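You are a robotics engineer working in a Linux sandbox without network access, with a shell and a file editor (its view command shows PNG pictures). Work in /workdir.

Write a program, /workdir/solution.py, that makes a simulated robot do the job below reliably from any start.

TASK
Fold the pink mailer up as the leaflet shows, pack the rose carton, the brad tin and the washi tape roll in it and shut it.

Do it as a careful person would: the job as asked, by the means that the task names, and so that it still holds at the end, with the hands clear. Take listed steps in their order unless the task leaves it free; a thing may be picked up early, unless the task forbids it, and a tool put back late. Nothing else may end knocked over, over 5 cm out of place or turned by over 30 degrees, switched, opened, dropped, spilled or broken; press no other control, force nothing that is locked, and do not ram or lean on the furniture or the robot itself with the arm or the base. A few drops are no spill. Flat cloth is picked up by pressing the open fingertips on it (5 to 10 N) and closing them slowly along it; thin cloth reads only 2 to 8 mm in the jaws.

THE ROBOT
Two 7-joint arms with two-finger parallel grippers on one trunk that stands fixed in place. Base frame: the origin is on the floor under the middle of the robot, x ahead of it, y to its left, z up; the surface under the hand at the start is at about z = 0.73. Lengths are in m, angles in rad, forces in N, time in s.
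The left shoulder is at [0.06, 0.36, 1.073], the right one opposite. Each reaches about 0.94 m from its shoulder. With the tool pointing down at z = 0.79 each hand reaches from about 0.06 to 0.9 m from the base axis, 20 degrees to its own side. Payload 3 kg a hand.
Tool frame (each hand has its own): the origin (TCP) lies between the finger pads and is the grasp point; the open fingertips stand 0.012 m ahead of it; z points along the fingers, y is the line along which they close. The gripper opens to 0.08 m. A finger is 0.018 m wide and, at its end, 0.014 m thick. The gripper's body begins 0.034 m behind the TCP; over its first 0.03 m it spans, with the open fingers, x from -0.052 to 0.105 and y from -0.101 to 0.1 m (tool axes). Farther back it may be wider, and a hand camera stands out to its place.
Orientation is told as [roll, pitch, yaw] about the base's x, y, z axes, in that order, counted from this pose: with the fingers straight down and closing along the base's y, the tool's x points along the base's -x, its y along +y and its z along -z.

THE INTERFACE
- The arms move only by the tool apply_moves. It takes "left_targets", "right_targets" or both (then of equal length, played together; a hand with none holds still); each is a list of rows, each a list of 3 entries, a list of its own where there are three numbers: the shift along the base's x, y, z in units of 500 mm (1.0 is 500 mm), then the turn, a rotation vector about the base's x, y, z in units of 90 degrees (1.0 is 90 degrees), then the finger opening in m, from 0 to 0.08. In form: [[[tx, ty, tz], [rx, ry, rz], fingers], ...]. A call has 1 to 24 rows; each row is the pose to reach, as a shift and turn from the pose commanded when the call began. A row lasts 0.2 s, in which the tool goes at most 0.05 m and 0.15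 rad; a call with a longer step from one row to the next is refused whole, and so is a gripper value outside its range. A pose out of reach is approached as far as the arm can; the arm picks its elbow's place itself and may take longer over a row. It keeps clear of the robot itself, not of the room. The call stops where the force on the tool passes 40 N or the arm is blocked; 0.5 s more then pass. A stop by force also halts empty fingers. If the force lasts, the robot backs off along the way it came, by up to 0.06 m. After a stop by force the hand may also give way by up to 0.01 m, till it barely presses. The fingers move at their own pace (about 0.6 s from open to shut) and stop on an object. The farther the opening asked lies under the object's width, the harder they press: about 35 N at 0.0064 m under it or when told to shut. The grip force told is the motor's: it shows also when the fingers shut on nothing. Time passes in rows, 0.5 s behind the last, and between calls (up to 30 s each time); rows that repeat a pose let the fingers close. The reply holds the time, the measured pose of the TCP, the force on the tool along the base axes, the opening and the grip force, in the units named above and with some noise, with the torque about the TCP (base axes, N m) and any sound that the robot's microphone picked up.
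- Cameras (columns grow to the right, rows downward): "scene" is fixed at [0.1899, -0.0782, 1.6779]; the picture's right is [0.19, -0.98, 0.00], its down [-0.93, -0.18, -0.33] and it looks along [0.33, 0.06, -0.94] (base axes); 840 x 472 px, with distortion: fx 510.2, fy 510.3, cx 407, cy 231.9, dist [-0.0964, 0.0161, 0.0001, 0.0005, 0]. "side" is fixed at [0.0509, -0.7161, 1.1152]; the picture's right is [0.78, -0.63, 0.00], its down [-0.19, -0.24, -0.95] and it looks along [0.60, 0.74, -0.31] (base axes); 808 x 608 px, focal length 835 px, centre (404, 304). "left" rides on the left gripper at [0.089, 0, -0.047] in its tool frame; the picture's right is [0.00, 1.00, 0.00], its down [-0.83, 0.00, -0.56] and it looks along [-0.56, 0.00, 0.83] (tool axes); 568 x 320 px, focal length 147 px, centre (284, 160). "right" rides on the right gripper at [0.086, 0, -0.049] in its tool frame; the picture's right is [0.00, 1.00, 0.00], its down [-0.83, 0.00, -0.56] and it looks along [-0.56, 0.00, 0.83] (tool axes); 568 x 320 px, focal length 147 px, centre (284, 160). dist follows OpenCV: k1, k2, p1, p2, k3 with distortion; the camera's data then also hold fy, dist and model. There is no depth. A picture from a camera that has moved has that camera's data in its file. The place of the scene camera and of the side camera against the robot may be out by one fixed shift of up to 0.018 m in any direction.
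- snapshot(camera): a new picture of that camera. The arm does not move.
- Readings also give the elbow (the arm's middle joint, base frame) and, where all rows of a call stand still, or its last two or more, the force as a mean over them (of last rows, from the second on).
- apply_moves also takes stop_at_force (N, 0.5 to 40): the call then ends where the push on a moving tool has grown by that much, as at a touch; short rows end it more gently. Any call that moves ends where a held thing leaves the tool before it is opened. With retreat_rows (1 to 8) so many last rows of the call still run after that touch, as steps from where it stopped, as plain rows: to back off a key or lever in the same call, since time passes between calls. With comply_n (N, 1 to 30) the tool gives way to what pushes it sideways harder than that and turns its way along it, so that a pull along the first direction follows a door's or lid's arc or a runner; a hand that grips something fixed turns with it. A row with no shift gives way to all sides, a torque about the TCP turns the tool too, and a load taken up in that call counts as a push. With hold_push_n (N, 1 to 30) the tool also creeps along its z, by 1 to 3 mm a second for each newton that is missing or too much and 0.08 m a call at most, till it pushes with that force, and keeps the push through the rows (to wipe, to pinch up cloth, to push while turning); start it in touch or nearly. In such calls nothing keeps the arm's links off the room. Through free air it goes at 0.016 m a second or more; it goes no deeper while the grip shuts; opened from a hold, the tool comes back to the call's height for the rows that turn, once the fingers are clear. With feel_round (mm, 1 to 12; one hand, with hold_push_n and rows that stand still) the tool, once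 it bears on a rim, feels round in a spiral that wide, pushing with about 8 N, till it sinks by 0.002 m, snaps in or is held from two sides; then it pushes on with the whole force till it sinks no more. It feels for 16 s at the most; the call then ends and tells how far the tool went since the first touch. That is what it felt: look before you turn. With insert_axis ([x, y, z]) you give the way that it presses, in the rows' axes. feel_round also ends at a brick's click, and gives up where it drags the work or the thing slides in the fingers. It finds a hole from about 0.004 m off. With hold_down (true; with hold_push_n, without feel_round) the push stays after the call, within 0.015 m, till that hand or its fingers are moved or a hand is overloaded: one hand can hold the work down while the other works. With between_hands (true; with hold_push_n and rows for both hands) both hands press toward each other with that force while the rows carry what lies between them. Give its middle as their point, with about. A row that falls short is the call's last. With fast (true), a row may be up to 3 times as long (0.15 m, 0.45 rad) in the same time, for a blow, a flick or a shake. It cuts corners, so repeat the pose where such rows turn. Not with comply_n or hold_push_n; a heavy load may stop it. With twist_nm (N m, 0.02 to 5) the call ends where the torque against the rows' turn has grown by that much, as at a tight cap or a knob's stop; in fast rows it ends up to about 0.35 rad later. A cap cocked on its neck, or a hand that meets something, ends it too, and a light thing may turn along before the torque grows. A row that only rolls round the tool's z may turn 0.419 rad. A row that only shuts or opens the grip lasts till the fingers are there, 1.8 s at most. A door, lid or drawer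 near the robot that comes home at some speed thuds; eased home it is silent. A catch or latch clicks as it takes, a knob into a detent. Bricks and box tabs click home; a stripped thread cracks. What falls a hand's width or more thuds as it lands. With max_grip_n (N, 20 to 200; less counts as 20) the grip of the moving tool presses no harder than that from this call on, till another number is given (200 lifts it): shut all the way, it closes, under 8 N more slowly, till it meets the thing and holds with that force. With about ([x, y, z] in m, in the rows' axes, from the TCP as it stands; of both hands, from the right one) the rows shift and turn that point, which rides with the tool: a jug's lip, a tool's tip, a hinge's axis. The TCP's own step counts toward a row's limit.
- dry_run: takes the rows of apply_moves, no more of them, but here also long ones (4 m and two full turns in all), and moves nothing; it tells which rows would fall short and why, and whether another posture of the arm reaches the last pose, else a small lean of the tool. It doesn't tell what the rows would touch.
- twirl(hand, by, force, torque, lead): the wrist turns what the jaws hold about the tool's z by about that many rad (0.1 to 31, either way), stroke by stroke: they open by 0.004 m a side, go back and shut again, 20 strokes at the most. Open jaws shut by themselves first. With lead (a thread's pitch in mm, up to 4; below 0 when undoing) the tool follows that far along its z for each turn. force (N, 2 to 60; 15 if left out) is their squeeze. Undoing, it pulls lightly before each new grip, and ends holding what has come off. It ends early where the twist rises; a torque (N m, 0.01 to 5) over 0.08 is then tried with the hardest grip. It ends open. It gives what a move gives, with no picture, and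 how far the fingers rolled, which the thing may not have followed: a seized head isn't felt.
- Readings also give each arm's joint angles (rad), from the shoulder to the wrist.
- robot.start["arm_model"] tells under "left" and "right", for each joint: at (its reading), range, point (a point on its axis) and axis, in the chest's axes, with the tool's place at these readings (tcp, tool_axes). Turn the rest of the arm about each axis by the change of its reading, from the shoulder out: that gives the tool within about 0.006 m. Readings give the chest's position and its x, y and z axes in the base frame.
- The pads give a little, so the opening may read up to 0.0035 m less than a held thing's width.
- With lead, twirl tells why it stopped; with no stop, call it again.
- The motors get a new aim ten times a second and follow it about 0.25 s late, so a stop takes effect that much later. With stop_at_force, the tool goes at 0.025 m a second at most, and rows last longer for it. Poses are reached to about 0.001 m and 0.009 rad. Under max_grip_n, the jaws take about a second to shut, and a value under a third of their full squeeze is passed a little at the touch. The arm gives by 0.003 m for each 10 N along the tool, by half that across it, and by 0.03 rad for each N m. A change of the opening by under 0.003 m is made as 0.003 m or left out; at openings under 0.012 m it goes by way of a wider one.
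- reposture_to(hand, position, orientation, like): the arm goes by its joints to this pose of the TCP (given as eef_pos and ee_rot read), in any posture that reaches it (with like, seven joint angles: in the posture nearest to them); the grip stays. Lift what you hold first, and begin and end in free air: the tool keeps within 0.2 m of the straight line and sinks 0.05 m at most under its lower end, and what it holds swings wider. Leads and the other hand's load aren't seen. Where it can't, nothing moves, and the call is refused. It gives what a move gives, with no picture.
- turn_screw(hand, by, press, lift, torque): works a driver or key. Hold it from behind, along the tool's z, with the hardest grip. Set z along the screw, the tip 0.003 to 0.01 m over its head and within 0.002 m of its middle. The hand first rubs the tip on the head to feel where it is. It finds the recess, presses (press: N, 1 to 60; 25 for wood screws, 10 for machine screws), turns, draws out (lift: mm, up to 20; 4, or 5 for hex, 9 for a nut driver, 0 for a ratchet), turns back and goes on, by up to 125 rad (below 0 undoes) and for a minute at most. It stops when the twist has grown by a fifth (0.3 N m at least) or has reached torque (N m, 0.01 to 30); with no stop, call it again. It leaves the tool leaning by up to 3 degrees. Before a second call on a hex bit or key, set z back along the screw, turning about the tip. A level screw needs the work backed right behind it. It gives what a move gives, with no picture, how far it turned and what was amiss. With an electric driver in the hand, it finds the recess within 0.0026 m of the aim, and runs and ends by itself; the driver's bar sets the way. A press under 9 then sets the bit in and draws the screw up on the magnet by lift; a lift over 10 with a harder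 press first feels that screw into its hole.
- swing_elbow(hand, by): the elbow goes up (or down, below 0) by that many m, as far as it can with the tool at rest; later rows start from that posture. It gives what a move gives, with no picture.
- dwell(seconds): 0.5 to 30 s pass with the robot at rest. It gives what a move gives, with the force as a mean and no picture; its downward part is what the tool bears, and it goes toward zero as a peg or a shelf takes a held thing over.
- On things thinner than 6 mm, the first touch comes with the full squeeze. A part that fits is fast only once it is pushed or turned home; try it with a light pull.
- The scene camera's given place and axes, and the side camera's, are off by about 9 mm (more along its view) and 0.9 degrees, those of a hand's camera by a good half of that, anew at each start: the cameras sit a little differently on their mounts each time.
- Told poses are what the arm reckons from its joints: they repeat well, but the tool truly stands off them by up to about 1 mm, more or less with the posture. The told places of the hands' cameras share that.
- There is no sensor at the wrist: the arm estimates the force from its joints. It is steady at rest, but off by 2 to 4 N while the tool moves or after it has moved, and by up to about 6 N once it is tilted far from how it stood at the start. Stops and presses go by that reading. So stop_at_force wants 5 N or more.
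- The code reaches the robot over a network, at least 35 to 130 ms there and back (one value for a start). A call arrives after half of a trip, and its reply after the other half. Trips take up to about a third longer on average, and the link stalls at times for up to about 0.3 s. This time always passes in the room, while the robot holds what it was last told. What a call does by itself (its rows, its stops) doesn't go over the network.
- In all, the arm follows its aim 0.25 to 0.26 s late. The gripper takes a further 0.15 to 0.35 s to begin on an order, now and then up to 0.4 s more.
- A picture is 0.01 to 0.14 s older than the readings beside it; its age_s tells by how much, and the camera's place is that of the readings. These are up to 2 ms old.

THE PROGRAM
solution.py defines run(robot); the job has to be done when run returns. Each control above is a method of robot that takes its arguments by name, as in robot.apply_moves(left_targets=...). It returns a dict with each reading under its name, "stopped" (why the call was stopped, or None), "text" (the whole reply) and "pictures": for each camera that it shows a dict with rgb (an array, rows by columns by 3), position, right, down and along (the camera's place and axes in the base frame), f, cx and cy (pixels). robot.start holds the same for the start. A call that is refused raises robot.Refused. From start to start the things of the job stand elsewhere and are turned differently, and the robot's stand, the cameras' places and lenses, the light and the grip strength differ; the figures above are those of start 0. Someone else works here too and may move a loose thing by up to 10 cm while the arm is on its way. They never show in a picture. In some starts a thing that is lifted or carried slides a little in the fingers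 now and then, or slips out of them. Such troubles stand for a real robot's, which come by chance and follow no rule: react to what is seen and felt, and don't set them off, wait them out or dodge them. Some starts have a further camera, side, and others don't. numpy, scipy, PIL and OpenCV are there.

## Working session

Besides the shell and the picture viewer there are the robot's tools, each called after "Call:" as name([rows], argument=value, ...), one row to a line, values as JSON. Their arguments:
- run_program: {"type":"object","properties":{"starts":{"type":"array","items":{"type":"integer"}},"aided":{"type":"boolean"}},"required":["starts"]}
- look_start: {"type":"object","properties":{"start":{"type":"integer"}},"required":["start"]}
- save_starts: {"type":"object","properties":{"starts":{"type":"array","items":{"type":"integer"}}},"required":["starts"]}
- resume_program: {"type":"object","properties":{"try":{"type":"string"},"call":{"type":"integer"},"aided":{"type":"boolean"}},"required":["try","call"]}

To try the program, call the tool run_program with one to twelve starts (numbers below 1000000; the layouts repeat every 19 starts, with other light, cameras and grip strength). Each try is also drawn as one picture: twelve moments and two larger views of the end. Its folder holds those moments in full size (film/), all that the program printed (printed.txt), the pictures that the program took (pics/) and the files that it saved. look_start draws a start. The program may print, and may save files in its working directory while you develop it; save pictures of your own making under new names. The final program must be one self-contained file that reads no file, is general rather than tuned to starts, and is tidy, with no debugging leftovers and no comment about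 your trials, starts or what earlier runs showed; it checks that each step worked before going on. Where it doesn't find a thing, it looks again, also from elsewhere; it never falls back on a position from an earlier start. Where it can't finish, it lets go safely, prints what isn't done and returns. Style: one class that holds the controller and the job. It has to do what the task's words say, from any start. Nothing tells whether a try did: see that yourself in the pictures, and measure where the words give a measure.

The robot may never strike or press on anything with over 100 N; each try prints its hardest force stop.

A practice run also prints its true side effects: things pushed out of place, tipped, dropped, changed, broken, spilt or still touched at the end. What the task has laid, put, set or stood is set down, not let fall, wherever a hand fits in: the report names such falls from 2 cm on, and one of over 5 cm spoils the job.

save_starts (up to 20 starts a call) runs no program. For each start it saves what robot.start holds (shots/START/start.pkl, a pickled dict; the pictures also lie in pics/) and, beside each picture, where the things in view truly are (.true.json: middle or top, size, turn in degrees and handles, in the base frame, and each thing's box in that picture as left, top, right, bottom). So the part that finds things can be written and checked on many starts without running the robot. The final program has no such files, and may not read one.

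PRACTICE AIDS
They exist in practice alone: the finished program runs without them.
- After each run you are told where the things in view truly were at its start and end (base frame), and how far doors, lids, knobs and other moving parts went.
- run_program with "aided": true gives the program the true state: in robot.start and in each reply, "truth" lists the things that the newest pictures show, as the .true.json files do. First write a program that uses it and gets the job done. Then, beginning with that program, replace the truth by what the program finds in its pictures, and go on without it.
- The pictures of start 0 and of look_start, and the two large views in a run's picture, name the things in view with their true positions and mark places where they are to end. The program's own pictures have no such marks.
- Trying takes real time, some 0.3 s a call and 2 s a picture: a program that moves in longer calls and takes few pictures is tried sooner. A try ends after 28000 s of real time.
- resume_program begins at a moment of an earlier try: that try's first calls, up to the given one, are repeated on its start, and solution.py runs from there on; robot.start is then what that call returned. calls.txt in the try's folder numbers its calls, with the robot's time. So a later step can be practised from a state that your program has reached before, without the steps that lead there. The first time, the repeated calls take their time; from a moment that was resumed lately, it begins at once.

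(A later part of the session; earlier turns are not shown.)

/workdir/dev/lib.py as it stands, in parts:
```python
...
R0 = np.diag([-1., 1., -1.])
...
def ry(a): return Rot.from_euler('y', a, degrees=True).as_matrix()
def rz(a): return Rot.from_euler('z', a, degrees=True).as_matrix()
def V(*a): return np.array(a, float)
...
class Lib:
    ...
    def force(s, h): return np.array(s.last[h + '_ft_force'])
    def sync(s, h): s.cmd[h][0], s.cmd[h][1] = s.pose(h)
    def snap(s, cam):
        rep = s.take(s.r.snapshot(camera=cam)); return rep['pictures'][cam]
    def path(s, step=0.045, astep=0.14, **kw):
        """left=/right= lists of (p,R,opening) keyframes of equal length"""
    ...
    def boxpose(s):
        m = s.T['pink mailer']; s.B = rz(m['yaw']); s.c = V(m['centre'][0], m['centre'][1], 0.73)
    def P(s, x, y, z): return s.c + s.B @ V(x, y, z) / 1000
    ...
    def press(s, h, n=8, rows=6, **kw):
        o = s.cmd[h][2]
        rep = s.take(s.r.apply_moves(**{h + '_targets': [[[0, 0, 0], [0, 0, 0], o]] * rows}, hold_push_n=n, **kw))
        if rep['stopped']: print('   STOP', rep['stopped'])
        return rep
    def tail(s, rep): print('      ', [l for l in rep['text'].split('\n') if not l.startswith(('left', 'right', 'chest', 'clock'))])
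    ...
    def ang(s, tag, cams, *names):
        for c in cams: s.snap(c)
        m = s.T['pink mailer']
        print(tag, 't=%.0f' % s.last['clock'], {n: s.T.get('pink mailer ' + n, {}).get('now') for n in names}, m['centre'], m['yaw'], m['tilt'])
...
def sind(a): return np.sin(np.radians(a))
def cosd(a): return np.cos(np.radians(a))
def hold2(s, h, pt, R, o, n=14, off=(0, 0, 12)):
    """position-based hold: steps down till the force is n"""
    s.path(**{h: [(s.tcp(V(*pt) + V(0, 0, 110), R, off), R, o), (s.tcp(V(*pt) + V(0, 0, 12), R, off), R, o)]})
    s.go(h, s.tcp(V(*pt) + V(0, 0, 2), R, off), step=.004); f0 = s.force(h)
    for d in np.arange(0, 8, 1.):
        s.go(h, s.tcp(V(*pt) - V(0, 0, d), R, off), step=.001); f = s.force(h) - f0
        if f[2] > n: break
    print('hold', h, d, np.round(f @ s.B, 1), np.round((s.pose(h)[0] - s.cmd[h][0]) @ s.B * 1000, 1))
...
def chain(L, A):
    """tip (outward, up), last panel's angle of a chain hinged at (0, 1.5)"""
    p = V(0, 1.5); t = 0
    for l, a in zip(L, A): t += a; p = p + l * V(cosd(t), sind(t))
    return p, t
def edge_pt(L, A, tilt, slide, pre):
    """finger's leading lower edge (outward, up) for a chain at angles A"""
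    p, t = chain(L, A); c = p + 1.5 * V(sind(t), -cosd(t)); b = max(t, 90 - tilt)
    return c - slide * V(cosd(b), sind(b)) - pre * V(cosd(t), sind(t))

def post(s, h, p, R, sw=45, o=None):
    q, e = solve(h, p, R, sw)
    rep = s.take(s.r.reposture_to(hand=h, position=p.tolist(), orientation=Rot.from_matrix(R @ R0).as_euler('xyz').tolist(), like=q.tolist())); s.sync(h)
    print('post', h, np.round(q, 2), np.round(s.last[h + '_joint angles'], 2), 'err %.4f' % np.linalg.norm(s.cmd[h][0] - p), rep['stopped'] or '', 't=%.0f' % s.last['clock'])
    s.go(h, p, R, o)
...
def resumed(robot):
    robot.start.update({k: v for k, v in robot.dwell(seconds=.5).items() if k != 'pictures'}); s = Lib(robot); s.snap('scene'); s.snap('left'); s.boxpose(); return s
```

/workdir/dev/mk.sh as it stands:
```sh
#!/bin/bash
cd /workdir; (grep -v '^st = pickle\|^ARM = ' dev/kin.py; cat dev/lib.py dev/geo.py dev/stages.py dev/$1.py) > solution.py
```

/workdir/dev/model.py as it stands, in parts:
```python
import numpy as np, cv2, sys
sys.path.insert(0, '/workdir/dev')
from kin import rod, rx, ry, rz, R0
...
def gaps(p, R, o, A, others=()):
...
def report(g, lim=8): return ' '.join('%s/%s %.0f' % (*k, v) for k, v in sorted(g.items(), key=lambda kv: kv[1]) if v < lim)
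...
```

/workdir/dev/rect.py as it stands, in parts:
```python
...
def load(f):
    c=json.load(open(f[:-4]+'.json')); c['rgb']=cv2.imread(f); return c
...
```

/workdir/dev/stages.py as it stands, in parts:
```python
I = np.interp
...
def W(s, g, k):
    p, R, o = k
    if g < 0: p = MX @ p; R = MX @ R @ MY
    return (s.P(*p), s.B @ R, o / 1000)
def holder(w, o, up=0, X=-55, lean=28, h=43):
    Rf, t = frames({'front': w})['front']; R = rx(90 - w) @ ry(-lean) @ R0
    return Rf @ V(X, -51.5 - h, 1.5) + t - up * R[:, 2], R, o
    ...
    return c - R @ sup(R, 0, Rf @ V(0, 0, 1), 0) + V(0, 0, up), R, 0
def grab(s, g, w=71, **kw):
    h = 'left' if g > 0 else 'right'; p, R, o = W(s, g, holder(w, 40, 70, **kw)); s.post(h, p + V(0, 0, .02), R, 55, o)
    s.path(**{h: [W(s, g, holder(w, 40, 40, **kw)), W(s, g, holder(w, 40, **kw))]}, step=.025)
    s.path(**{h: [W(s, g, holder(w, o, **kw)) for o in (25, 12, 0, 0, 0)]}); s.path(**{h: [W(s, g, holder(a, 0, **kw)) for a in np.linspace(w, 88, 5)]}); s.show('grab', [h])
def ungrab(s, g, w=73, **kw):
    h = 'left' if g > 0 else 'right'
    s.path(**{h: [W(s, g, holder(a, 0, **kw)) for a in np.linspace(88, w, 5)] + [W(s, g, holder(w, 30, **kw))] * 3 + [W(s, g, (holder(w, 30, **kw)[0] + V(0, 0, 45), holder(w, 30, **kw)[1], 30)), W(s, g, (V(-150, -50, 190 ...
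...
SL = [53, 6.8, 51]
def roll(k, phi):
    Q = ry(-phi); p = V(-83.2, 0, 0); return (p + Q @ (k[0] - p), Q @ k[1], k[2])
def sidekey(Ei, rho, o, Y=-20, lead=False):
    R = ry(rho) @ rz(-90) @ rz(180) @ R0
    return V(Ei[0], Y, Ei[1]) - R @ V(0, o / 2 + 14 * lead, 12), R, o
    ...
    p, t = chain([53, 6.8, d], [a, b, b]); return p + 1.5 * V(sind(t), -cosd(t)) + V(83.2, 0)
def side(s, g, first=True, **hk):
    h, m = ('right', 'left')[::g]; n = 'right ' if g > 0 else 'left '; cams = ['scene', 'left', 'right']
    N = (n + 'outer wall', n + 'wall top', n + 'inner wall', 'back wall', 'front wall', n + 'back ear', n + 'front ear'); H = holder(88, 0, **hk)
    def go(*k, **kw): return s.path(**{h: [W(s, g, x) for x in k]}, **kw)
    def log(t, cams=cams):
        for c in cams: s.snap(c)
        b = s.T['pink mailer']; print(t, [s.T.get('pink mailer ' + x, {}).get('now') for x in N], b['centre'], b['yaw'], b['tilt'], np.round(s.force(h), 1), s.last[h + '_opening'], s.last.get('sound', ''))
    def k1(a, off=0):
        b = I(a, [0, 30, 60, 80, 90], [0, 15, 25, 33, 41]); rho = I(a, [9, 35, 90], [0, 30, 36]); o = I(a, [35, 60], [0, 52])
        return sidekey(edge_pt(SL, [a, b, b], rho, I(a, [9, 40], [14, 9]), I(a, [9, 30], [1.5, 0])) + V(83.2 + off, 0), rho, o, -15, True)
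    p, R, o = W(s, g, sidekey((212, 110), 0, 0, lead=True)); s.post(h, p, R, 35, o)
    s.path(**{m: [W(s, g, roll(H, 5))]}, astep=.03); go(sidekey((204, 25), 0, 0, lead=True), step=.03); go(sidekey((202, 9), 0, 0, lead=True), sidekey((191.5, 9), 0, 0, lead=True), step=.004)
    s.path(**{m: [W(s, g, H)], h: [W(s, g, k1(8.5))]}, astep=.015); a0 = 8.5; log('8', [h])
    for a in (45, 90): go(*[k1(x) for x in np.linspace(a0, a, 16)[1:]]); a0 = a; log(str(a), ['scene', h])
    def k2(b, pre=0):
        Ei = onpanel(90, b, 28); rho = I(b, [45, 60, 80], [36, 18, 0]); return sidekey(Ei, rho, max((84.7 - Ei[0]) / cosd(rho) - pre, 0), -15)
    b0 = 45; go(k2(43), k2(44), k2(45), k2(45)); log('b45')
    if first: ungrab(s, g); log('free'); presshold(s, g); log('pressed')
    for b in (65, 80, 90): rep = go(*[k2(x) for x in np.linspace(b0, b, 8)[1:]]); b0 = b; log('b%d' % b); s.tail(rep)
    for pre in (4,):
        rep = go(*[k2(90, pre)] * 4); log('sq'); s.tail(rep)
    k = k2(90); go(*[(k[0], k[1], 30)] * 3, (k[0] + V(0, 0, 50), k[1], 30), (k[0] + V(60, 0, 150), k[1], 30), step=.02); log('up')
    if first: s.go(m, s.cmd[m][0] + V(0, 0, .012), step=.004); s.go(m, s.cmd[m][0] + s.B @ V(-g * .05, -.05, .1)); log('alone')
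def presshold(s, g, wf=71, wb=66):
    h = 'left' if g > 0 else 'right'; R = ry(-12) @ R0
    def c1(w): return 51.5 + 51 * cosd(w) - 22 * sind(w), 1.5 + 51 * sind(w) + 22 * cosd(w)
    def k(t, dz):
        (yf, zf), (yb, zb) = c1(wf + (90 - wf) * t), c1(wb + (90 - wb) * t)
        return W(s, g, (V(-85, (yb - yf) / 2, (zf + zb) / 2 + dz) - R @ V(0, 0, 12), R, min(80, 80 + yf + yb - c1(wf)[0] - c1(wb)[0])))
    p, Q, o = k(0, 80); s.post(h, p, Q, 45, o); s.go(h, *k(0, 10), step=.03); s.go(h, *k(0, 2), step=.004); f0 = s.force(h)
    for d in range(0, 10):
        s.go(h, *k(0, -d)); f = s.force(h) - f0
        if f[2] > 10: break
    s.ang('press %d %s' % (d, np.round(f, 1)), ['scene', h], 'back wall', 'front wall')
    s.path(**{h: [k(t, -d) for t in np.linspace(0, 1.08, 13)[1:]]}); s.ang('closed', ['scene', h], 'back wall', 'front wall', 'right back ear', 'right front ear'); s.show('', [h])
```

Call:
resume_program(try="025_start13", call=229, aided=true)

```text
start 13: the program ran to its end; ended at 314 s after 56 calls; force stops 0; side effects: none; picture: runs/027_start13/film.png
truly, at the start (base frame, m): pink mailer middle [0.475, -0.059, 0.731], turned -173.0 degrees; rose carton middle [0.489, 0.405, 0.746], turned -5.0 degrees; pink mailer inside top [0.476, -0.063, 0.733], turned -173.0 degrees; brad tin middle [0.471, 0.317, 0.746], turned -11.0 degrees; washi tape roll middle [0.454, 0.229, 0.746], turned -11.0 degrees; small project board middle [0.471, 0.317, 0.733], turned -11.0 degrees; pink mailer right outer wall middle [0.366, -0.072, 0.731], turned to -0.0 degrees (shut 90.0, open 0.0); pink mailer right front ear middle [0.365, 0.005, 0.731], turned to -0.0 degrees (shut 90.0, open 0.0); pink mailer right wall top middle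 [0.336, -0.076, 0.731], turned to -0.0 degrees (shut 90.0, open 0.0); pink mailer front wall middle [0.466, 0.018, 0.731], turned to 0.0 degrees (shut 90.0, open 0.0); pink mailer right back ear middle [0.383, -0.147, 0.731], turned to 0.0 degrees (shut 90.0, open 0.0); pink mailer right inner wall middle [0.307, -0.079, 0.731], turned to -0.0 degrees (shut 90.0, open 0.0); pink mailer back wall middle [0.484, -0.137, 0.731], turned to -0.0 degrees (shut 90.0, open 0.0); pink mailer left outer wall middle [0.584, -0.046, 0.731], turned to -0.0 degrees (shut 90.0, open 0.0); pink mailer left front ear middle [0.568, 0.029, 0.731], turned to -0.0 degrees (shut 90.0, open 0.0); pink mailer right lid wing middle [0.403, -0.224, 0.731], turned to 0.0 degrees (shut 90.0, open 0.0)
truly, at the end (base frame, m): pink mailer middle [0.499, -0.063, 0.731], turned -91.0 degrees; rose carton middle [0.489, 0.405, 0.746], turned -5.0 degrees; pink mailer inside top [0.503, -0.063, 0.733], turned -91.0 degrees; brad tin middle [0.471, 0.317, 0.746], turned -11.0 degrees; washi tape roll middle [0.454, 0.229, 0.746], turned -11.0 degrees; pink mailer left inner wall middle [0.5, 0.028, 0.79], turned to 48.3 degrees (shut 90.0, open 0.0); pink mailer left wall top middle [0.501, 0.053, 0.776], turned to 56.7 degrees (shut 90.0, open 0.0); pink mailer right front ear middle [0.459, -0.15, 0.762], turned to 71.4 degrees (shut 90.0, open 0.0); pink mailer left lid wing middle [0.6, 0.026, 0.819], turned to 0.4 degrees (shut 90.0, open 0.0); pink mailer left front ear middle [0.461, 0.024, 0.762], turned to 73.0 degrees (shut 90.0, open 0.0); pink mailer left outer wall middle [0.5, 0.037, 0.752], turned to 50.6 degrees (shut 90.0, open 0.0); pink mailer right back ear middle [0.535,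 -0.151, 0.761], turned to 70.1 degrees (shut 90.0, open 0.0); pink mailer left back ear middle [0.536, 0.022, 0.761], turned to 75.9 degrees (shut 90.0, open 0.0); pink mailer right lid wing middle [0.598, -0.156, 0.818], turned to -1.3 degrees (shut 90.0, open 0.0); pink mailer right wall top middle [0.497, -0.203, 0.732], turned to 0.0 degrees (shut 90.0, open 0.0); pink mailer right outer wall middle [0.498, -0.173, 0.732], turned to 0.9 degrees (shut 90.0, open 0.0)
truly, parts that move: pink mailer right outer wall turns from 90 (shut) to 0 (open) degrees: -0 at the start, -0 to 1.5 on the way, 0.9 at the end; pink mailer right front ear turns from 90 (shut) to 0 (open) degrees: -0 at the start, -0 to 74.3 on the way, 71.4 at the end; pink mailer right wall top turns from 90 (shut) to 0 (open) degrees: -0 at the start, -0 to -0 on the way, 0 at the end; pink mailer front wall turns from 90 (shut) to 0 (open) degrees: 0 at the start, 0 to 91.6 on the way, 71.5 at the end; pink mailer right back ear turns from 90 (shut) to 0 (open) degrees: 0 at the start, 0 to 70.7 on the way, 70.1 at the end; pink mailer right inner wall turns from 90 (shut) to 0 (open) degrees: -0 at the start, -0 to -0 on the way, -0 at the end; pink mailer back wall turns from 90 (shut) to 0 (open) degrees: -0 at the start, -0 to 90.5 on the way, 77 at the end; pink mailer left outer wall turns from 90 (shut) to 0 (open) degrees: -0 at the start, -0 to 90.5 on the way, 50.6 at the end
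       []
hd [86.4, 87.3, 41.8, None, 91.5, 70.4, 73.9] [0.499, -0.064, 0.731] -91.0 [ 0. -2. -0.] [-1. -1. 13.] 0.0317 0.7937
65 [89.9, 94.4, 36.5, 90.3, 91.4, 70.4, 73.8] [0.499, -0.064, 0.731] -91.0 [0. 2. 1.] [-1. -1. 15.] 0.03 0.7935
74 [90.3, 98.9, 49.0, 90.4, 91.4, 70.7, 74.3] [0.499, -0.064, 0.731] -91.0 [ 1. -0. -1.] [-1. -1. 14.] 0.0247 0.7935
80 [90.0, 98.8, 59.0, 90.4, 91.4, 70.7, 74.2] [0.499, -0.064, 0.731] -91.0 [ 1. -2.  2.] [-1. -1. 14.] 0.0199 0.7935
83 [89.1, 95.8, 64.4, 90.4, 91.4, 70.6, 74.1] [0.499, -0.064, 0.731] -91.0 [-0.  0.  3.] [-1. -0. 14.] 0.0187 0.7935
86 [89.6, 90.0, 71.9, 90.4, 91.4, 70.6, 74.0] [0.499, -0.064, 0.731] -91.0 [ 0. -2.  5.] [-0. -0. 14.] 0.0178 0.7935
90 [89.5, 83.9, 80.9, 90.4, 91.4, 70.5, 73.9] [0.499, -0.064, 0.731] -91.0 [-0. -4. 10.] [-0. -0. 13.] 0.0161 0.7935
sq [90.2, 81.7, 83.3, 90.5, 91.4, 70.5, 73.8] [0.499, -0.064, 0.731] -91.0 [-1. -0. 11.] [-0. -0. 14.] 0.0158 0.7935
       []
down2 [90.4, 81.1, 84.0, 90.5, 91.4, 70.4, 73.7] [0.499, -0.064, 0.731] -91.0 [-2.  1. 16.] [-0. -0. 13.] 0.0158 0.7935
       []
down4 [90.5, 80.8, 84.3, 90.5, 91.4, 70.4, 73.7] [0.499, -0.064, 0.731] -91.0 [-3.  2. 22.] [-0. -0. 13.] 0.0158 0.7935
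       []
down6 [90.5, 80.5, 84.7, 90.5, 91.5, 70.4, 73.8] [0.499, -0.064, 0.731] -91.0 [-4.  4. 27.] [-2. -3. 14.] 0.0156 0.7934
       []
up [90.5, 56.7, 48.4, 90.1, 91.6, 70.3, 73.9] [0.499, -0.063, 0.734] -91.0 [-0. -1. -2.] [-0.  1. 14.] 0.0298 0.7934
alone [50.6, 56.7, 48.3, 77.0, 71.5, 70.1, 71.4] [0.499, -0.063, 0.731] -91.0 [ 0.  1. -3.] [ 1. -0. -0.] 0.0298 0.9005
```

```bash
cd /workdir
cat > dev/e14.py <<'EOF'
def onp(t, b, d):
    p, a = chain([53, 6.8, d], [90, t, b]); return p + 1.5 * V(sind(a), -cosd(a)) + V(83.2, 0)
def shape(A):
    """top and inner angle when the inner panel points along A"""
    th = 270 - A
    t = min(I(A, [180, 228], [66, 98]), np.degrees(np.arccos(np.clip((2.9 + 54 * cosd(th) + 1.5 * sind(th) - 54.5) / 6.8, -1, 1))))
    return t, A - 90 - t
def run(robot):
    s = resumed(robot); s.B = rz(-90); s.c = V(.4995, -.0595, .73); s.cmd['right'][2] = 0
    g = -1; h, m = 'left', 'right'; n = 'left '; H = holder(88, 0); D = 39
    N = (n + 'outer wall', n + 'wall top', n + 'inner wall', 'back wall', 'front wall', 'right back ear', 'right front ear')
    def go(*k, **kw):
        rep = s.path(**{h: [W(s, g, x) for x in k]}, **kw)
        if 'click' in rep['text']: s.tail(rep)
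        if rep['stopped']: rep = s.path(**{h: [W(s, g, k[-1])]}, step=.004)
        return rep
    def log(t, cams=('scene', 'left', 'right')):
        for c in cams: s.snap(c)
        b = s.T['pink mailer']; print(t, [s.T.get('pink mailer ' + x, {}).get('now') for x in N], b['centre'], b['yaw'], np.round(s.force(h)), np.round(s.force(m)), s.last[h + '_opening'], s.last[m + '_eef_pos'][2])
    def k1(a, off=0):
        b = I(a, [0, 30, 60, 80, 90], [0, 15, 25, 33, 41]); rho = I(a, [9, 35, 90], [0, 30, 36]); o = I(a, [35, 60], [0, 52])
        return sidekey(edge_pt(SL, [a, b, b], rho, I(a, [9, 40], [14, 9]), I(a, [9, 30], [1.5, 0])) + V(83.2 + off, 0), rho, o, -15, True)
    p, R, o = W(s, g, sidekey((212, 110), 0, 0, lead=True)); s.post(h, p, R, 35, o)
    s.path(**{m: [W(s, g, roll(H, 5))]}, astep=.03); go(sidekey((204, 25), 0, 0, lead=True), step=.03); go(sidekey((202, 9), 0, 0, lead=True), sidekey((191.5, 9), 0, 0, lead=True), step=.004)
    s.path(**{m: [W(s, g, H)], h: [W(s, g, k1(8.5))]}, astep=.015); a0 = 8.5
    for a in (45, 90): go(*[k1(x) for x in np.linspace(a0, a, 16)[1:]]); a0 = a; log(str(a), ['scene', h])
    def k2(A, pre=0):
        Ei = onp(*shape(A), D); rho = I(A, [180, 215, 248], [36, 18, 0]); return sidekey(Ei, rho, max((84.7 - Ei[0]) / cosd(rho) - pre, 0), -15)
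    go(k2(176), k2(178), k2(180), k2(180), step=.01); log('180')
    ungrab(s, g); log('free'); s.c[:2] = s.T['pink mailer']['centre'][:2]; presshold(s, g); s.cmd[m][2] = s.last[m + '_opening']; s.press(m, 14, 6, hold_down=True); log('pressed')
    s.c[:2] = s.T['pink mailer']['centre'][:2]; A0 = 180
    for A in (228, 248, 256, 263, 270): go(*[k2(x) for x in np.linspace(A0, A, int(A - A0) // 4 + 2)[1:]]); A0 = A; log('A%d' % A)
    k = k2(270, 1); go(k, k); log('sq')
    for d in (2, 4, 6): rep = go(*[(k[0] - V(0, 0, d), k[1], k[2])] * 2); log('down%d' % d)
    k = k2(270); go(*[(k[0] - V(0, 0, 3), k[1], 30)] * 3, (k[0] + V(0, 0, 60), k[1], 30), (k[0] + V(60, 0, 150), k[1], 30), step=.02); log('up')
    s.sync(m); s.go(m, s.cmd[m][0] + V(0, 0, .012), step=.004); s.go(m, s.cmd[m][0] + s.B @ V(-g * .05, -.05, .1)); log('alone')
EOF
dev/mk.sh e14
```

```text
(no output)
```

Call:
resume_program(try="024_start13", call=186, aided=true)

```text
start 13: the program ran to its end; ended at 314 s after 89 calls; force stops 1, the hardest at 40 N; side effects: none; picture: runs/028_start13/film.png
truly, at the start (base frame, m): pink mailer middle [0.475, -0.059, 0.731], turned -173.0 degrees; rose carton middle [0.489, 0.405, 0.746], turned -5.0 degrees; pink mailer inside top [0.476, -0.063, 0.733], turned -173.0 degrees; brad tin middle [0.471, 0.317, 0.746], turned -11.0 degrees; washi tape roll middle [0.454, 0.229, 0.746], turned -11.0 degrees; small project board middle [0.471, 0.317, 0.733], turned -11.0 degrees; pink mailer right outer wall middle [0.366, -0.072, 0.731], turned to -0.0 degrees (shut 90.0, open 0.0); pink mailer right front ear middle [0.365, 0.005, 0.731], turned to -0.0 degrees (shut 90.0, open 0.0); pink mailer right wall top middle [0.336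, -0.076, 0.731], turned to -0.0 degrees (shut 90.0, open 0.0); pink mailer front wall middle [0.466, 0.018, 0.731], turned to 0.0 degrees (shut 90.0, open 0.0); pink mailer right back ear middle [0.383, -0.147, 0.731], turned to 0.0 degrees (shut 90.0, open 0.0); pink mailer right inner wall middle [0.307, -0.079, 0.731], turned to -0.0 degrees (shut 90.0, open 0.0); pink mailer back wall middle [0.484, -0.137, 0.731], turned to -0.0 degrees (shut 90.0, open 0.0); pink mailer left outer wall middle [0.584, -0.046, 0.731], turned to -0.0 degrees (shut 90.0, open 0.0); pink mailer left front ear middle [0.568, 0.029, 0.731], turned to -0.0 degrees (shut 90.0, open 0.0); pink mailer right lid wing middle [0.403, -0.224, 0.731], turned to 0.0 degrees (shut 90.0, open 0.0)
truly, at the end (base frame, m): pink mailer middle [0.493, -0.06, 0.731], turned -89.0 degrees; rose carton middle [0.489, 0.405, 0.746], turned -5.0 degrees; pink mailer inside top [0.497, -0.06, 0.733], turned -89.0 degrees; brad tin middle [0.471, 0.317, 0.746], turned -11.0 degrees; washi tape roll middle [0.454, 0.229, 0.746], turned -11.0 degrees; pink mailer left wall top middle [0.492, 0.02, 0.785], turned to 78.1 degrees (shut 90.0, open 0.0); pink mailer left lid wing middle [0.583, 0.032, 0.823], turned to 0.4 degrees (shut 90.0, open 0.0); pink mailer right front ear middle [0.464, -0.148, 0.757], turned to 70.4 degrees (shut 90.0, open 0.0); pink mailer left outer wall middle [0.492, 0.023, 0.758], turned to 89.5 degrees (shut 90.0, open 0.0); pink mailer left inner wall middle [0.492, 0.016, 0.76], turned to 100.9 degrees (shut 90.0, open 0.0); pink mailer left back ear middle [0.525, 0.02, 0.759], turned to 89.4 degrees (shut 90.0, open 0.0); pink mailer right lid wing middle [0.587, -0.15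, 0.822], turned to -1.5 degrees (shut 90.0, open 0.0); pink mailer right back ear middle [0.529, -0.147, 0.759], turned to 70.1 degrees (shut 90.0, open 0.0); pink mailer right wall top middle [0.496, -0.2, 0.732], turned to -0.0 degrees (shut 90.0, open 0.0); pink mailer right outer wall middle [0.495, -0.17, 0.732], turned to 0.8 degrees (shut 90.0, open 0.0); pink mailer right inner wall middle [0.496, -0.229, 0.733], turned to -0.0 degrees (shut 90.0, open 0.0)
truly, parts that move: pink mailer right outer wall turns from 90 (shut) to 0 (open) degrees: -0 at the start, -0 to 4.4 on the way, 0.8 at the end; pink mailer right front ear turns from 90 (shut) to 0 (open) degrees: -0 at the start, -0 to 75.1 on the way, 70.4 at the end; pink mailer right wall top turns from 90 (shut) to 0 (open) degrees: -0 at the start, -0 to -0 on the way, -0 at the end; pink mailer front wall turns from 90 (shut) to 0 (open) degrees: 0 at the start, 0 to 92.1 on the way, 89.5 at the end; pink mailer right back ear turns from 90 (shut) to 0 (open) degrees: 0 at the start, 0 to 73.3 on the way, 70.1 at the end; pink mailer right inner wall turns from 90 (shut) to 0 (open) degrees: -0 at the start, -0 to -0 on the way, -0 at the end; pink mailer back wall turns from 90 (shut) to 0 (open) degrees: -0 at the start, -0 to 90.1 on the way, 82.3 at the end; pink mailer left outer wall turns from 90 (shut) to 0 (open) degrees: -0 at the start, -0 to 90.5 on the way, 89.5 at the end
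6 0.7747
90 [90.5, 66.3, 24.6, 65.6, 88.0, 69.9, 71.4] [0.499, -0.06, 0.732] -90.0 [1. 2. 3.] [-1. -2. -1.] 0.0523 0.7744
180 [90.3, 68.4, 22.1, 65.6, 88.0, 69.9, 71.4] [0.499, -0.06, 0.732] -90.0 [2. 2. 3.] [-1.  0. -1.] 0.0576 0.7744
free [89.1, 66.8, 25.8, 64.5, 80.3, 69.9, 71.4] [0.494, -0.06, 0.731] -90.0 [1. 1. 2.] [1. 0. 1.] 0.0576 0.9201
post right [-1.04  0.81  1.35  2.43 -1.    0.71 -0.52] [-1.03  0.78  1.34  2.43 -0.98  0.69 -0.53] err 0.0007  t=271
press 5 [-3.1 -1.  10.9] t=279 {'back wall': 63.9, 'front wall': 78.2} [0.494, -0.061, 0.731] -90.0 0
closed t=283 {'back wall': 90.0, 'front wall': 92.0, 'right back ear': 71.9, 'right front ear': 72.4} [0.494, -0.061, 0.731] -90.0 0
 t=282.9 r p=[ 0.4948 -0.1476  0.7929] err=[ 1.  -0.1  4.3] aerr=0.5 F=[-0.8 -0.8 11.7] o=0.0360
pressed [87.2, 69.2, 25.1, 90.1, 92.1, 71.9, 72.3] [0.494, -0.061, 0.731] -90.0 [0. 2. 2.] [-2.  0. 14.] 0.0576 0.7927
A228 [90.0, 98.2, 41.9, 90.1, 91.5, 73.3, 75.1] [0.494, -0.062, 0.731] -89.0 [ 0. -0. -1.] [-2. -3. 13.] 0.036 0.7924
   STOP stopped in row 6 (right hand): the force on the tool passed its limit at 40 N (the readings are from after the stop); the commanded pose is now the measured one
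A248 [89.5, 98.3, 60.4, 88.8, 90.6, 72.0, 72.8] [0.494, -0.061, 0.731] -89.0 [ 1.  1. -1.] [-0. -1.  4.] 0.024 0.7942
A256 [89.1, 85.1, 79.9, 88.7, 90.4, 72.4, 73.2] [0.494, -0.061, 0.731] -89.0 [1. 1. 1.] [ 0. -1.  4.] 0.0202 0.7942
   STOP stopped in row 2 (left hand): the held thing left the tool; the commanded pose is now the measured one
A263 [89.6, 70.4, 106.2, 88.7, 89.8, 70.1, 73.4] [0.494, -0.062, 0.731] -89.0 [ 1.  1. -1.] [ 0.  1. -0.] 0.0144 0.7945
A270 [89.9, 71.1, 109.0, 88.7, 89.6, 70.1, 71.7] [0.494, -0.061, 0.732] -89.0 [ 2.  1. -2.] [ 0.  2. -0.] 0.0096 0.7945
sq [89.9, 71.1, 109.0, 88.7, 89.6, 70.1, 71.7] [0.494, -0.061, 0.732] -89.0 [ 2.  2. -1.] [ 0.  2. -0.] 0.0094 0.7945
down2 [89.9, 72.1, 108.1, 88.7, 89.6, 70.1, 71.7] [0.494, -0.061, 0.731] -89.0 [1. 3. 4.] [ 0.  2. -0.] 0.0094 0.7945
down4 [90.0, 76.0, 104.3, 88.7, 89.5, 70.1, 71.7] [0.494, -0.061, 0.731] -89.0 [0. 3. 5.] [ 0.  1. -1.] 0.0096 0.7945
down6 [89.9, 77.8, 102.6, 88.7, 89.5, 70.1, 71.7] [0.494, -0.061, 0.731] -89.0 [-1.  4.  4.] [ 0.  1. -0.] 0.0096 0.7945
up [89.9, 78.1, 102.6, 82.3, 89.6, 70.1, 70.4] [0.493, -0.06, 0.731] -89.0 [-1.  2. -4.] [-1.  0.  2.] 0.0295 0.7945
alone [89.5, 78.1, 100.9, 82.3, 89.5, 70.1, 70.4] [0.493, -0.06, 0.731] -89.0 [ 0.  1. -2.] [ 1.  0. -1.] 0.0295 0.9061
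```

```bash
cd /workdir && cat runs/028_start13/printed.txt | head -12; ls runs/028_start13/pics | grep png | tr '\n' ' '; python3 -c "
import cv2,numpy as np,glob
f=sorted(glob.glob('runs/028_start13/pics/*_left.png'))
print(f)
ims=[]
for n in (f[-9],f[-3],f[-2],f[-1]):
    k=int(n.split('/')[-1][:3])
    a=cv2.imread(n); b=cv2.imread('runs/028_start13/pics/%d_right.png'%(k+1))
    ims.append(np.hstack([a,b]))
cv2.imwrite('v/a.png',np.vstack(ims))
"
```

```text
post left [-0.92  0.65  1.26  2.45 -1.    0.75  1.12] [-0.89  0.6   1.23  2.45 -0.94  0.71  1.08] err 0.0008  t=248
45 [55.9, 9.0, 7.0, 65.6, 87.5, 69.9, 71.4] [0.5, -0.06, 0.732] -90.0 [-1.  4. -1.] [ 1. -1. -1.] 0.0206 0.7747
90 [90.5, 66.3, 24.6, 65.6, 88.0, 69.9, 71.4] [0.499, -0.06, 0.732] -90.0 [1. 2. 3.] [-1. -2. -1.] 0.0523 0.7744
180 [90.3, 68.4, 22.1, 65.6, 88.0, 69.9, 71.4] [0.499, -0.06, 0.732] -90.0 [2. 2. 3.] [-1.  0. -1.] 0.0576 0.7744
free [89.1, 66.8, 25.8, 64.5, 80.3, 69.9, 71.4] [0.494, -0.06, 0.731] -90.0 [1. 1. 2.] [1. 0. 1.] 0.0576 0.9201
post right [-1.04  0.81  1.35  2.43 -1.    0.71 -0.52] [-1.03  0.78  1.34  2.43 -0.98  0.69 -0.53] err 0.0007  t=271
press 5 [-3.1 -1.  10.9] t=279 {'back wall': 63.9, 'front wall': 78.2} [0.494, -0.061, 0.731] -90.0 0
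closed t=283 {'back wall': 90.0, 'front wall': 92.0, 'right back ear': 71.9, 'right front ear': 72.4} [0.494, -0.061, 0.731] -90.0 0
 t=282.9 r p=[ 0.4948 -0.1476  0.7929] err=[ 1.  -0.1  4.3] aerr=0.5 F=[-0.8 -0.8 11.7] o=0.0360
pressed [87.2, 69.2, 25.1, 90.1, 92.1, 71.9, 72.3] [0.494, -0.061, 0.731] -90.0 [0. 2. 2.] [-2.  0. 14.] 0.0576 0.7927
A228 [90.0, 98.2, 41.9, 90.1, 91.5, 73.3, 75.1] [0.494, -0.062, 0.731] -89.0 [ 0. -0. -1.] [-2. -3. 13.] 0.036 0.7924
   STOP stopped in row 6 (right hand): the force on the tool passed its limit at 40 N (the readings are from after the stop); the commanded pose is now the measured one
224_scene.png 225_left.png 234_scene.png 235_left.png 237_scene.png 238_left.png 240_scene.png 241_left.png 242_right.png 244_scene.png 245_left.png 246_right.png 257_scene.png 258_right.png 260_scene.png 261_right.png 263_scene.png 264_left.png 265_right.png 267_scene.png 268_left.png 269_right.png 272_scene.png 273_left.png 274_right.png 276_scene.png 277_left.png 278_right.png 281_scene.png 282_left.png 283_right.png 285_scene.png 286_left.png 287_right.png 289_scene.png 290_left.png 291_right.png 293_scene.png 294_left.png 295_right.png 297_scene.png 298_left.png 299_right.png 301_scene.png 302_left.png 303_right.png 305_scene.png 306_left.png 307_right.png 310_scene.png 311_left.png 312_right.png ['runs/028_start13/pics/225_left.png', 'runs/028_start13/pics/235_left.png', 'runs/028_start13/pics/238_left.png', 'runs/028_start13/pics/241_left.png', 'runs/028_start13/pics/245_left.png', 'runs/028_start13/pics/264_left.png', 'runs/028_start13/pics/268_left.png', 'runs/028_start13/pics/273_left.png', 'runs/028_start13/pics/277_left.png', 'runs/028_start13/pics/282_left.png', 'runs/028_start13/pics/286_left.png', 'runs/028_start13/pics/290_left.png',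 'runs/028_start13/pics/294_left.png', 'runs/028_start13/pics/298_left.png', 'runs/028_start13/pics/302_left.png', 'runs/028_start13/pics/306_left.png', 'runs/028_start13/pics/311_left.png']
```

View /workdir/v/a.png

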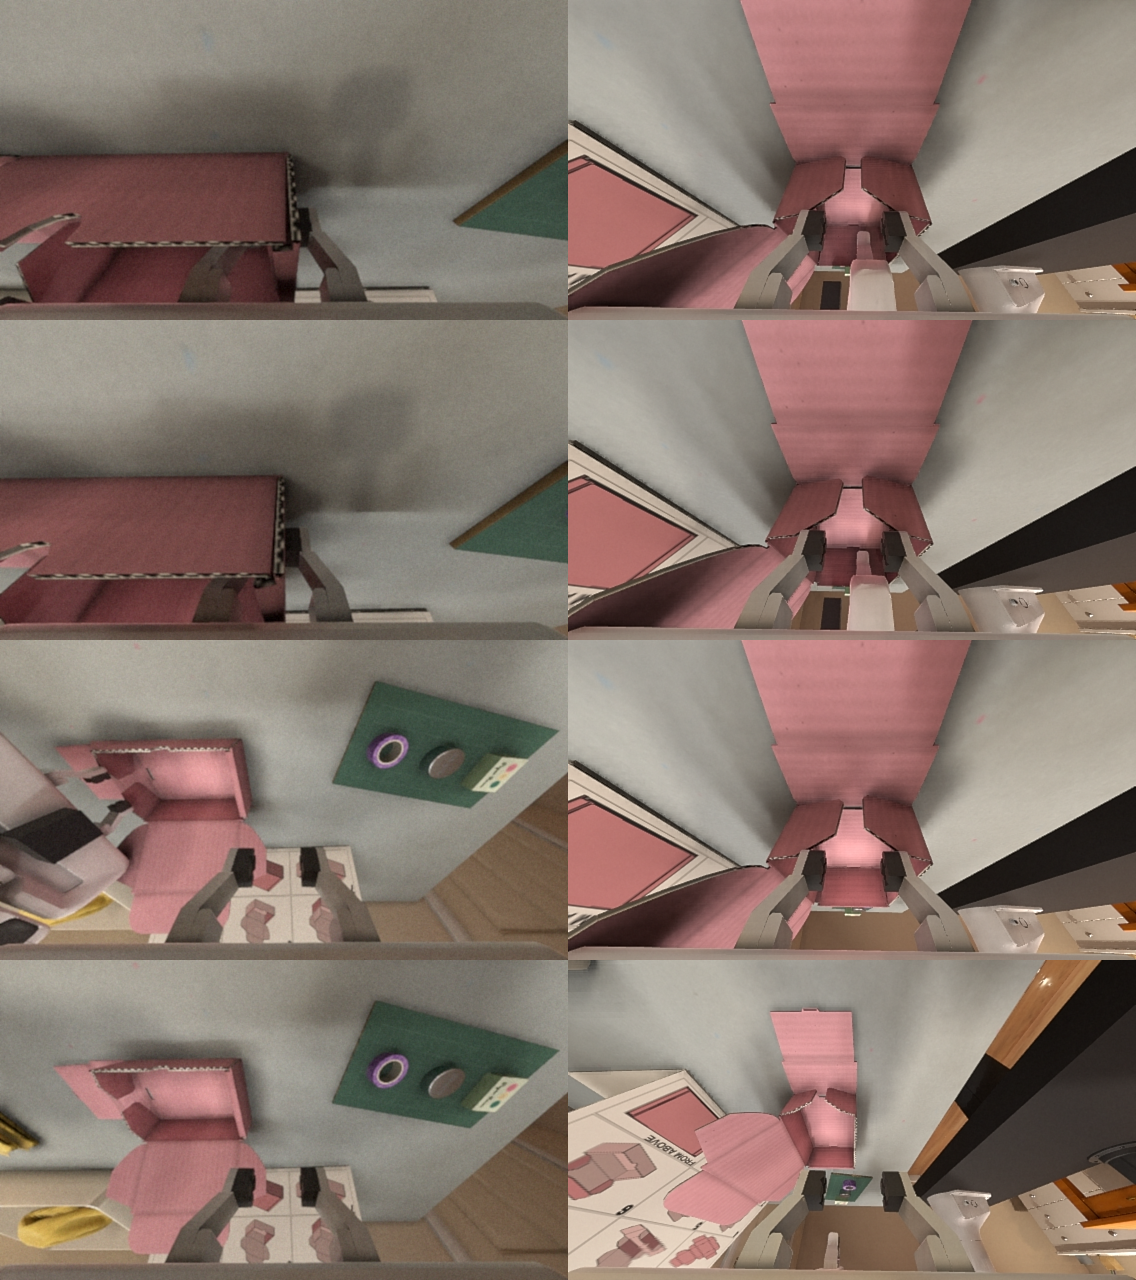

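```bash
cd /workdir && cat > dev/t7.py <<'EOF'
import sys,json; sys.path.insert(0,'/workdir/dev')
import numpy as np
from model import *
def tool(fn,h):
    j=json.load(open(fn)); A=np.c_[j['right'],j['down'],j['along']]
    C=np.c_[[0,1,0],[-.83,0,-.56],[-.56,0,.83]]; R=A@np.linalg.inv(C); p=np.array(j['position'])-R@np.array([.088,0,-.048]); return p*1000,R
for k in (268,273,277,282,286,302):
    pl,Rl=tool('runs/028_start13/pics/%d_left.json'%k,'left'); pr,Rr=tool('runs/028_start13/pics/%d_right.json'%(k+1),'right')
    g=gaps(pl,Rl,20,{'base':np.zeros((1,3))},[(pr,Rr,36)]); print(k,np.round(pl),np.round(pr),report(g,60))
EOF
python3 dev/t7.py; cat runs/028_start13/pics/268_left.json; sed -n 225,285p runs/028_start13/calls.txt | tr '\n' ';'
```

```text
268 [480.   9. 766.] [ 494. -147.  795.] body2/hand 26 body/hand 33
273 [481.  12. 762.] [ 494. -147.  796.] body2/hand 14 body/hand 48
277 [481.  15. 762.] [ 494. -147.  796.] body2/hand 16 body/hand 49
282 [480.  18. 762.] [ 494. -147.  796.] body2/hand 19 body/hand 51
286 [480.  20. 762.] [ 494. -147.  796.] body2/hand 21 body/hand 52
302 [481.  20. 758.] [ 494. -147.  796.] body2/hand 21 body/hand 54
{"position": [0.392, 0.0172, 0.8119], "right": [-0.0045, 0.9818, -0.1899], "down": [0.8219, 0.1118, 0.5586], "along": [0.5696, -0.1537, -0.8074], "f": 146.8, "cx": 284.0, "cy": 160.0, "age_s": 0.038}225 284.9 s apply_moves;226 285.0 s snapshot;227 285.1 s snapshot;228 285.2 s snapshot;229 288.9 s apply_moves;230 289.0 s snapshot;231 289.2 s snapshot;232 289.3 s snapshot;233 291.3 s apply_moves;234 292.6 s apply_moves;235 292.7 s snapshot;236 292.8 s snapshot;237 292.9 s snapshot;238 295.7 s apply_moves;239 295.8 s snapshot;240 295.9 s snapshot;241 296.1 s snapshot;242 297.6 s apply_moves;243 299.2 s apply_moves;244 299.3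 s snapshot;245 299.4 s snapshot;246 299.5 s snapshot;247 300.5 s apply_moves;248 300.6 s snapshot;249 300.7 s snapshot;250 300.9 s snapshot;251 302.3 s apply_moves;252 302.4 s snapshot;253 302.5 s snapshot;254 302.6 s snapshot;255 303.6 s apply_moves;256 303.7 s snapshot;257 303.8 s snapshot;258 303.9 s snapshot;259 304.9 s apply_moves;260 305.0 s snapshot;261 305.1 s snapshot;262 305.2 s snapshot;263 306.2 s apply_moves;264 306.4 s snapshot;265 306.5 s snapshot;266 306.6 s snapshot;267 309.8 s apply_moves;268 309.9 s snapshot;269 310.0 s snapshot;270 310.1 s snapshot;271 311.5 s apply_moves;272 313.5 s apply_moves;273 313.6 s snapshot;274 313.7 s snapshot;275 313.8 s snapshot;
```

```bash
cd /workdir && ls runs/028_start13/film; python3 -c "
import cv2,numpy as np
ims=[cv2.resize(cv2.imread('runs/028_start13/pics/%d_scene.png'%k)[40:340,230:630],None,fx=1.8,fy=1.8,interpolation=cv2.INTER_CUBIC) for k in (267,272,285,301)]
cv2.imwrite('v/a.png',np.vstack([np.hstack(ims[:2]),np.hstack(ims[2:])]))"
```

```text
00_242s.png
01_259s.png
02_263s.png
03_269s.png
04_283s.png
05_289s.png
06_293s.png
07_299s.png
08_302s.png
09_305s.png
10_310s.png
11_314s.png
```

View /workdir/v/a.png

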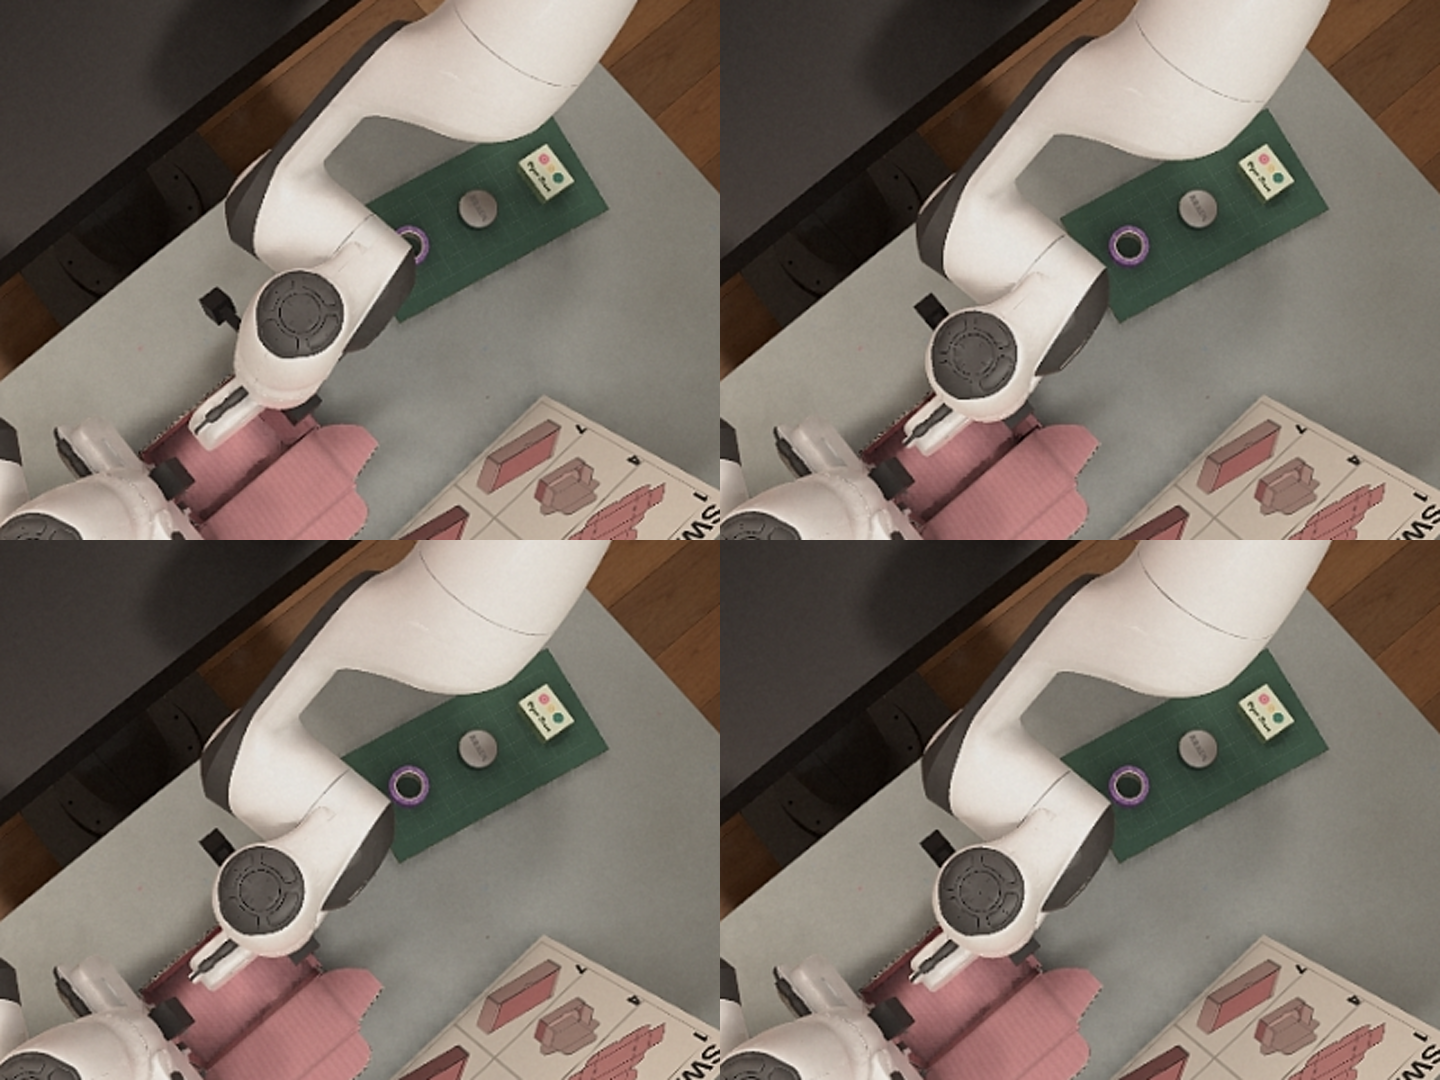

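```bash
cd /workdir
python3 - <<'EOF'
s=open('/workdir/dev/stages.py').read()
a=s.index('def side(s, g'); b=s.index('def presshold')
new='''def onp(t, b, d):
    p, a = chain([53, 6.8, d], [90, t, b]); return p + 1.5 * V(sind(a), -cosd(a)) + V(83.2, 0)
def shape(A):
    th = 270 - A
    t = min(I(A, [180, 228], [66, 98]), np.degrees(np.arccos(np.clip((2.9 + 54 * cosd(th) + 1.5 * sind(th) - 54.5) / 6.8, -1, 1))))
    return t, A - 90 - t
def side(s, g, first=True, **hk):
    h, m = ('right', 'left')[::g]; n = 'right ' if g > 0 else 'left '; H = holder(88, 0, **hk); D = 39
    N = (n + 'outer wall', n + 'wall top', n + 'inner wall', 'back wall', 'front wall')
    def go(*k, **kw):
        rep = s.path(**{h: [W(s, g, x) for x in k]}, **kw)
        if 'click' in rep['text']: s.tail(rep)
        if rep['stopped']: s.sync(m); rep = s.path(**{h: [W(s, g, k[-1])]}, step=.004)
        return rep
    def log(t, cams=('scene', 'left', 'right')):
        for c in cams: s.snap(c)
        b = s.T['pink mailer']; print(t, [s.T.get('pink mailer ' + x, {}).get('now') for x in N], b['centre'], b['yaw'], np.round(s.force(h)), np.round(s.force(m)), s.last[h + '_opening'], s.last[h + '_eef_pos'][2])
    def k1(a, off=0):
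        b = I(a, [0, 30, 60, 80, 90], [0, 15, 25, 33, 41]); rho = I(a, [9, 35, 90], [0, 30, 36]); o = I(a, [35, 60], [0, 52])
        return sidekey(edge_pt(SL, [a, b, b], rho, I(a, [9, 40], [14, 9]), I(a, [9, 30], [1.5, 0])) + V(83.2 + off, 0), rho, o, -15, True)
    p, R, o = W(s, g, sidekey((212, 110), 0, 0, lead=True)); s.post(h, p, R, 35, o)
    s.path(**{m: [W(s, g, roll(H, 5))]}, astep=.03); go(sidekey((204, 25), 0, 0, lead=True), step=.03); go(sidekey((202, 9), 0, 0, lead=True), sidekey((191.5, 9), 0, 0, lead=True), step=.004)
    s.path(**{m: [W(s, g, H)], h: [W(s, g, k1(8.5))]}, astep=.015); a0 = 8.5
    for a in (45, 90): go(*[k1(x) for x in np.linspace(a0, a, 16)[1:]]); a0 = a
    def k2(A, pre=0):
        Ei = onp(*shape(A), D); rho = I(A, [180, 215, 248], [36, 18, 0]); return sidekey(Ei, rho, max((84.7 - Ei[0]) / cosd(rho) - pre, 0), -15)
    go(k2(176), k2(178), k2(180), k2(180), step=.01); log('180')
    if first:
        k = holder(88, 30, **hk); s.path(**{m: [W(s, g, k)] * 3 + [W(s, g, (k[0] + V(0, 0, 45), k[1], 30)), W(s, g, (V(-150, -50, 190), R0, 30))]}, step=.03)
        log('free'); s.c[:2] = s.T['pink mailer']['centre'][:2]; presshold(s, g, 80); s.cmd[m][2] = s.last[m + '_opening']; s.press(m, 14, 6, hold_down=True); log('pressed')
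        s.c[:2] = s.T['pink mailer']['centre'][:2]
    A0 = 180
    for A in (248, 270): go(*[k2(x) for x in np.linspace(A0, A, int(A - A0) // (4 if A < 250 else 2) + 2)[1:]]); A0 = A; log('A%d' % A)
    k = k2(270, 0); go(k, k); f0 = s.force(h)
    for d in (6, 8, 10, 12, 14, 16):
        rep = go((k[0] - V(0, 0, d), k[1], k[2]), step=.002); log('down%d' % d, ['scene'])
        if (s.force(h) - f0)[2] > 24: break
    go(*[(k[0] - V(0, 0, 3), k[1], 30)] * 3, (k[0] + V(0, 0, 60), k[1], 30), (k[0] + V(60, 0, 150), k[1], 30), step=.02); log('up')
    if first: s.sync(m); s.go(m, s.cmd[m][0] + V(0, 0, .012), step=.004); s.go(m, s.cmd[m][0] + s.B @ V(-g * .05, -.05, .1)); log('alone')
'''
s=s[:a]+new+s[b:].replace('ry(-12)','ry(-20)')
s=s.replace("def grab(s, g, w=71, **kw):","def grab(s, g, w=71, **kw):")
open('/workdir/dev/stages.py','w').write(s)
EOF
cat > dev/e15.py <<'EOF'
def run(robot):
    s = resumed(robot); s.B = rz(-90); s.c = V(.4995, -.0595, .73); s.cmd['right'][2] = 0
    side(s, -1)
    s.go('right', s.P(260, -60, 200)); s.snap('scene'); s.boxpose(); grab(s, 1, 89); s.snap('scene'); s.boxpose(); side(s, 1, False); ungrab(s, 1, 89)
    s.ang('end', ['scene', 'left', 'right'], *[a + b for a in ('left ', 'right ') for b in ('outer wall', 'wall top', 'inner wall')], 'back wall', 'front wall', 'lid')
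EOF
dev/mk.sh e15
```

```text
(no output)
```

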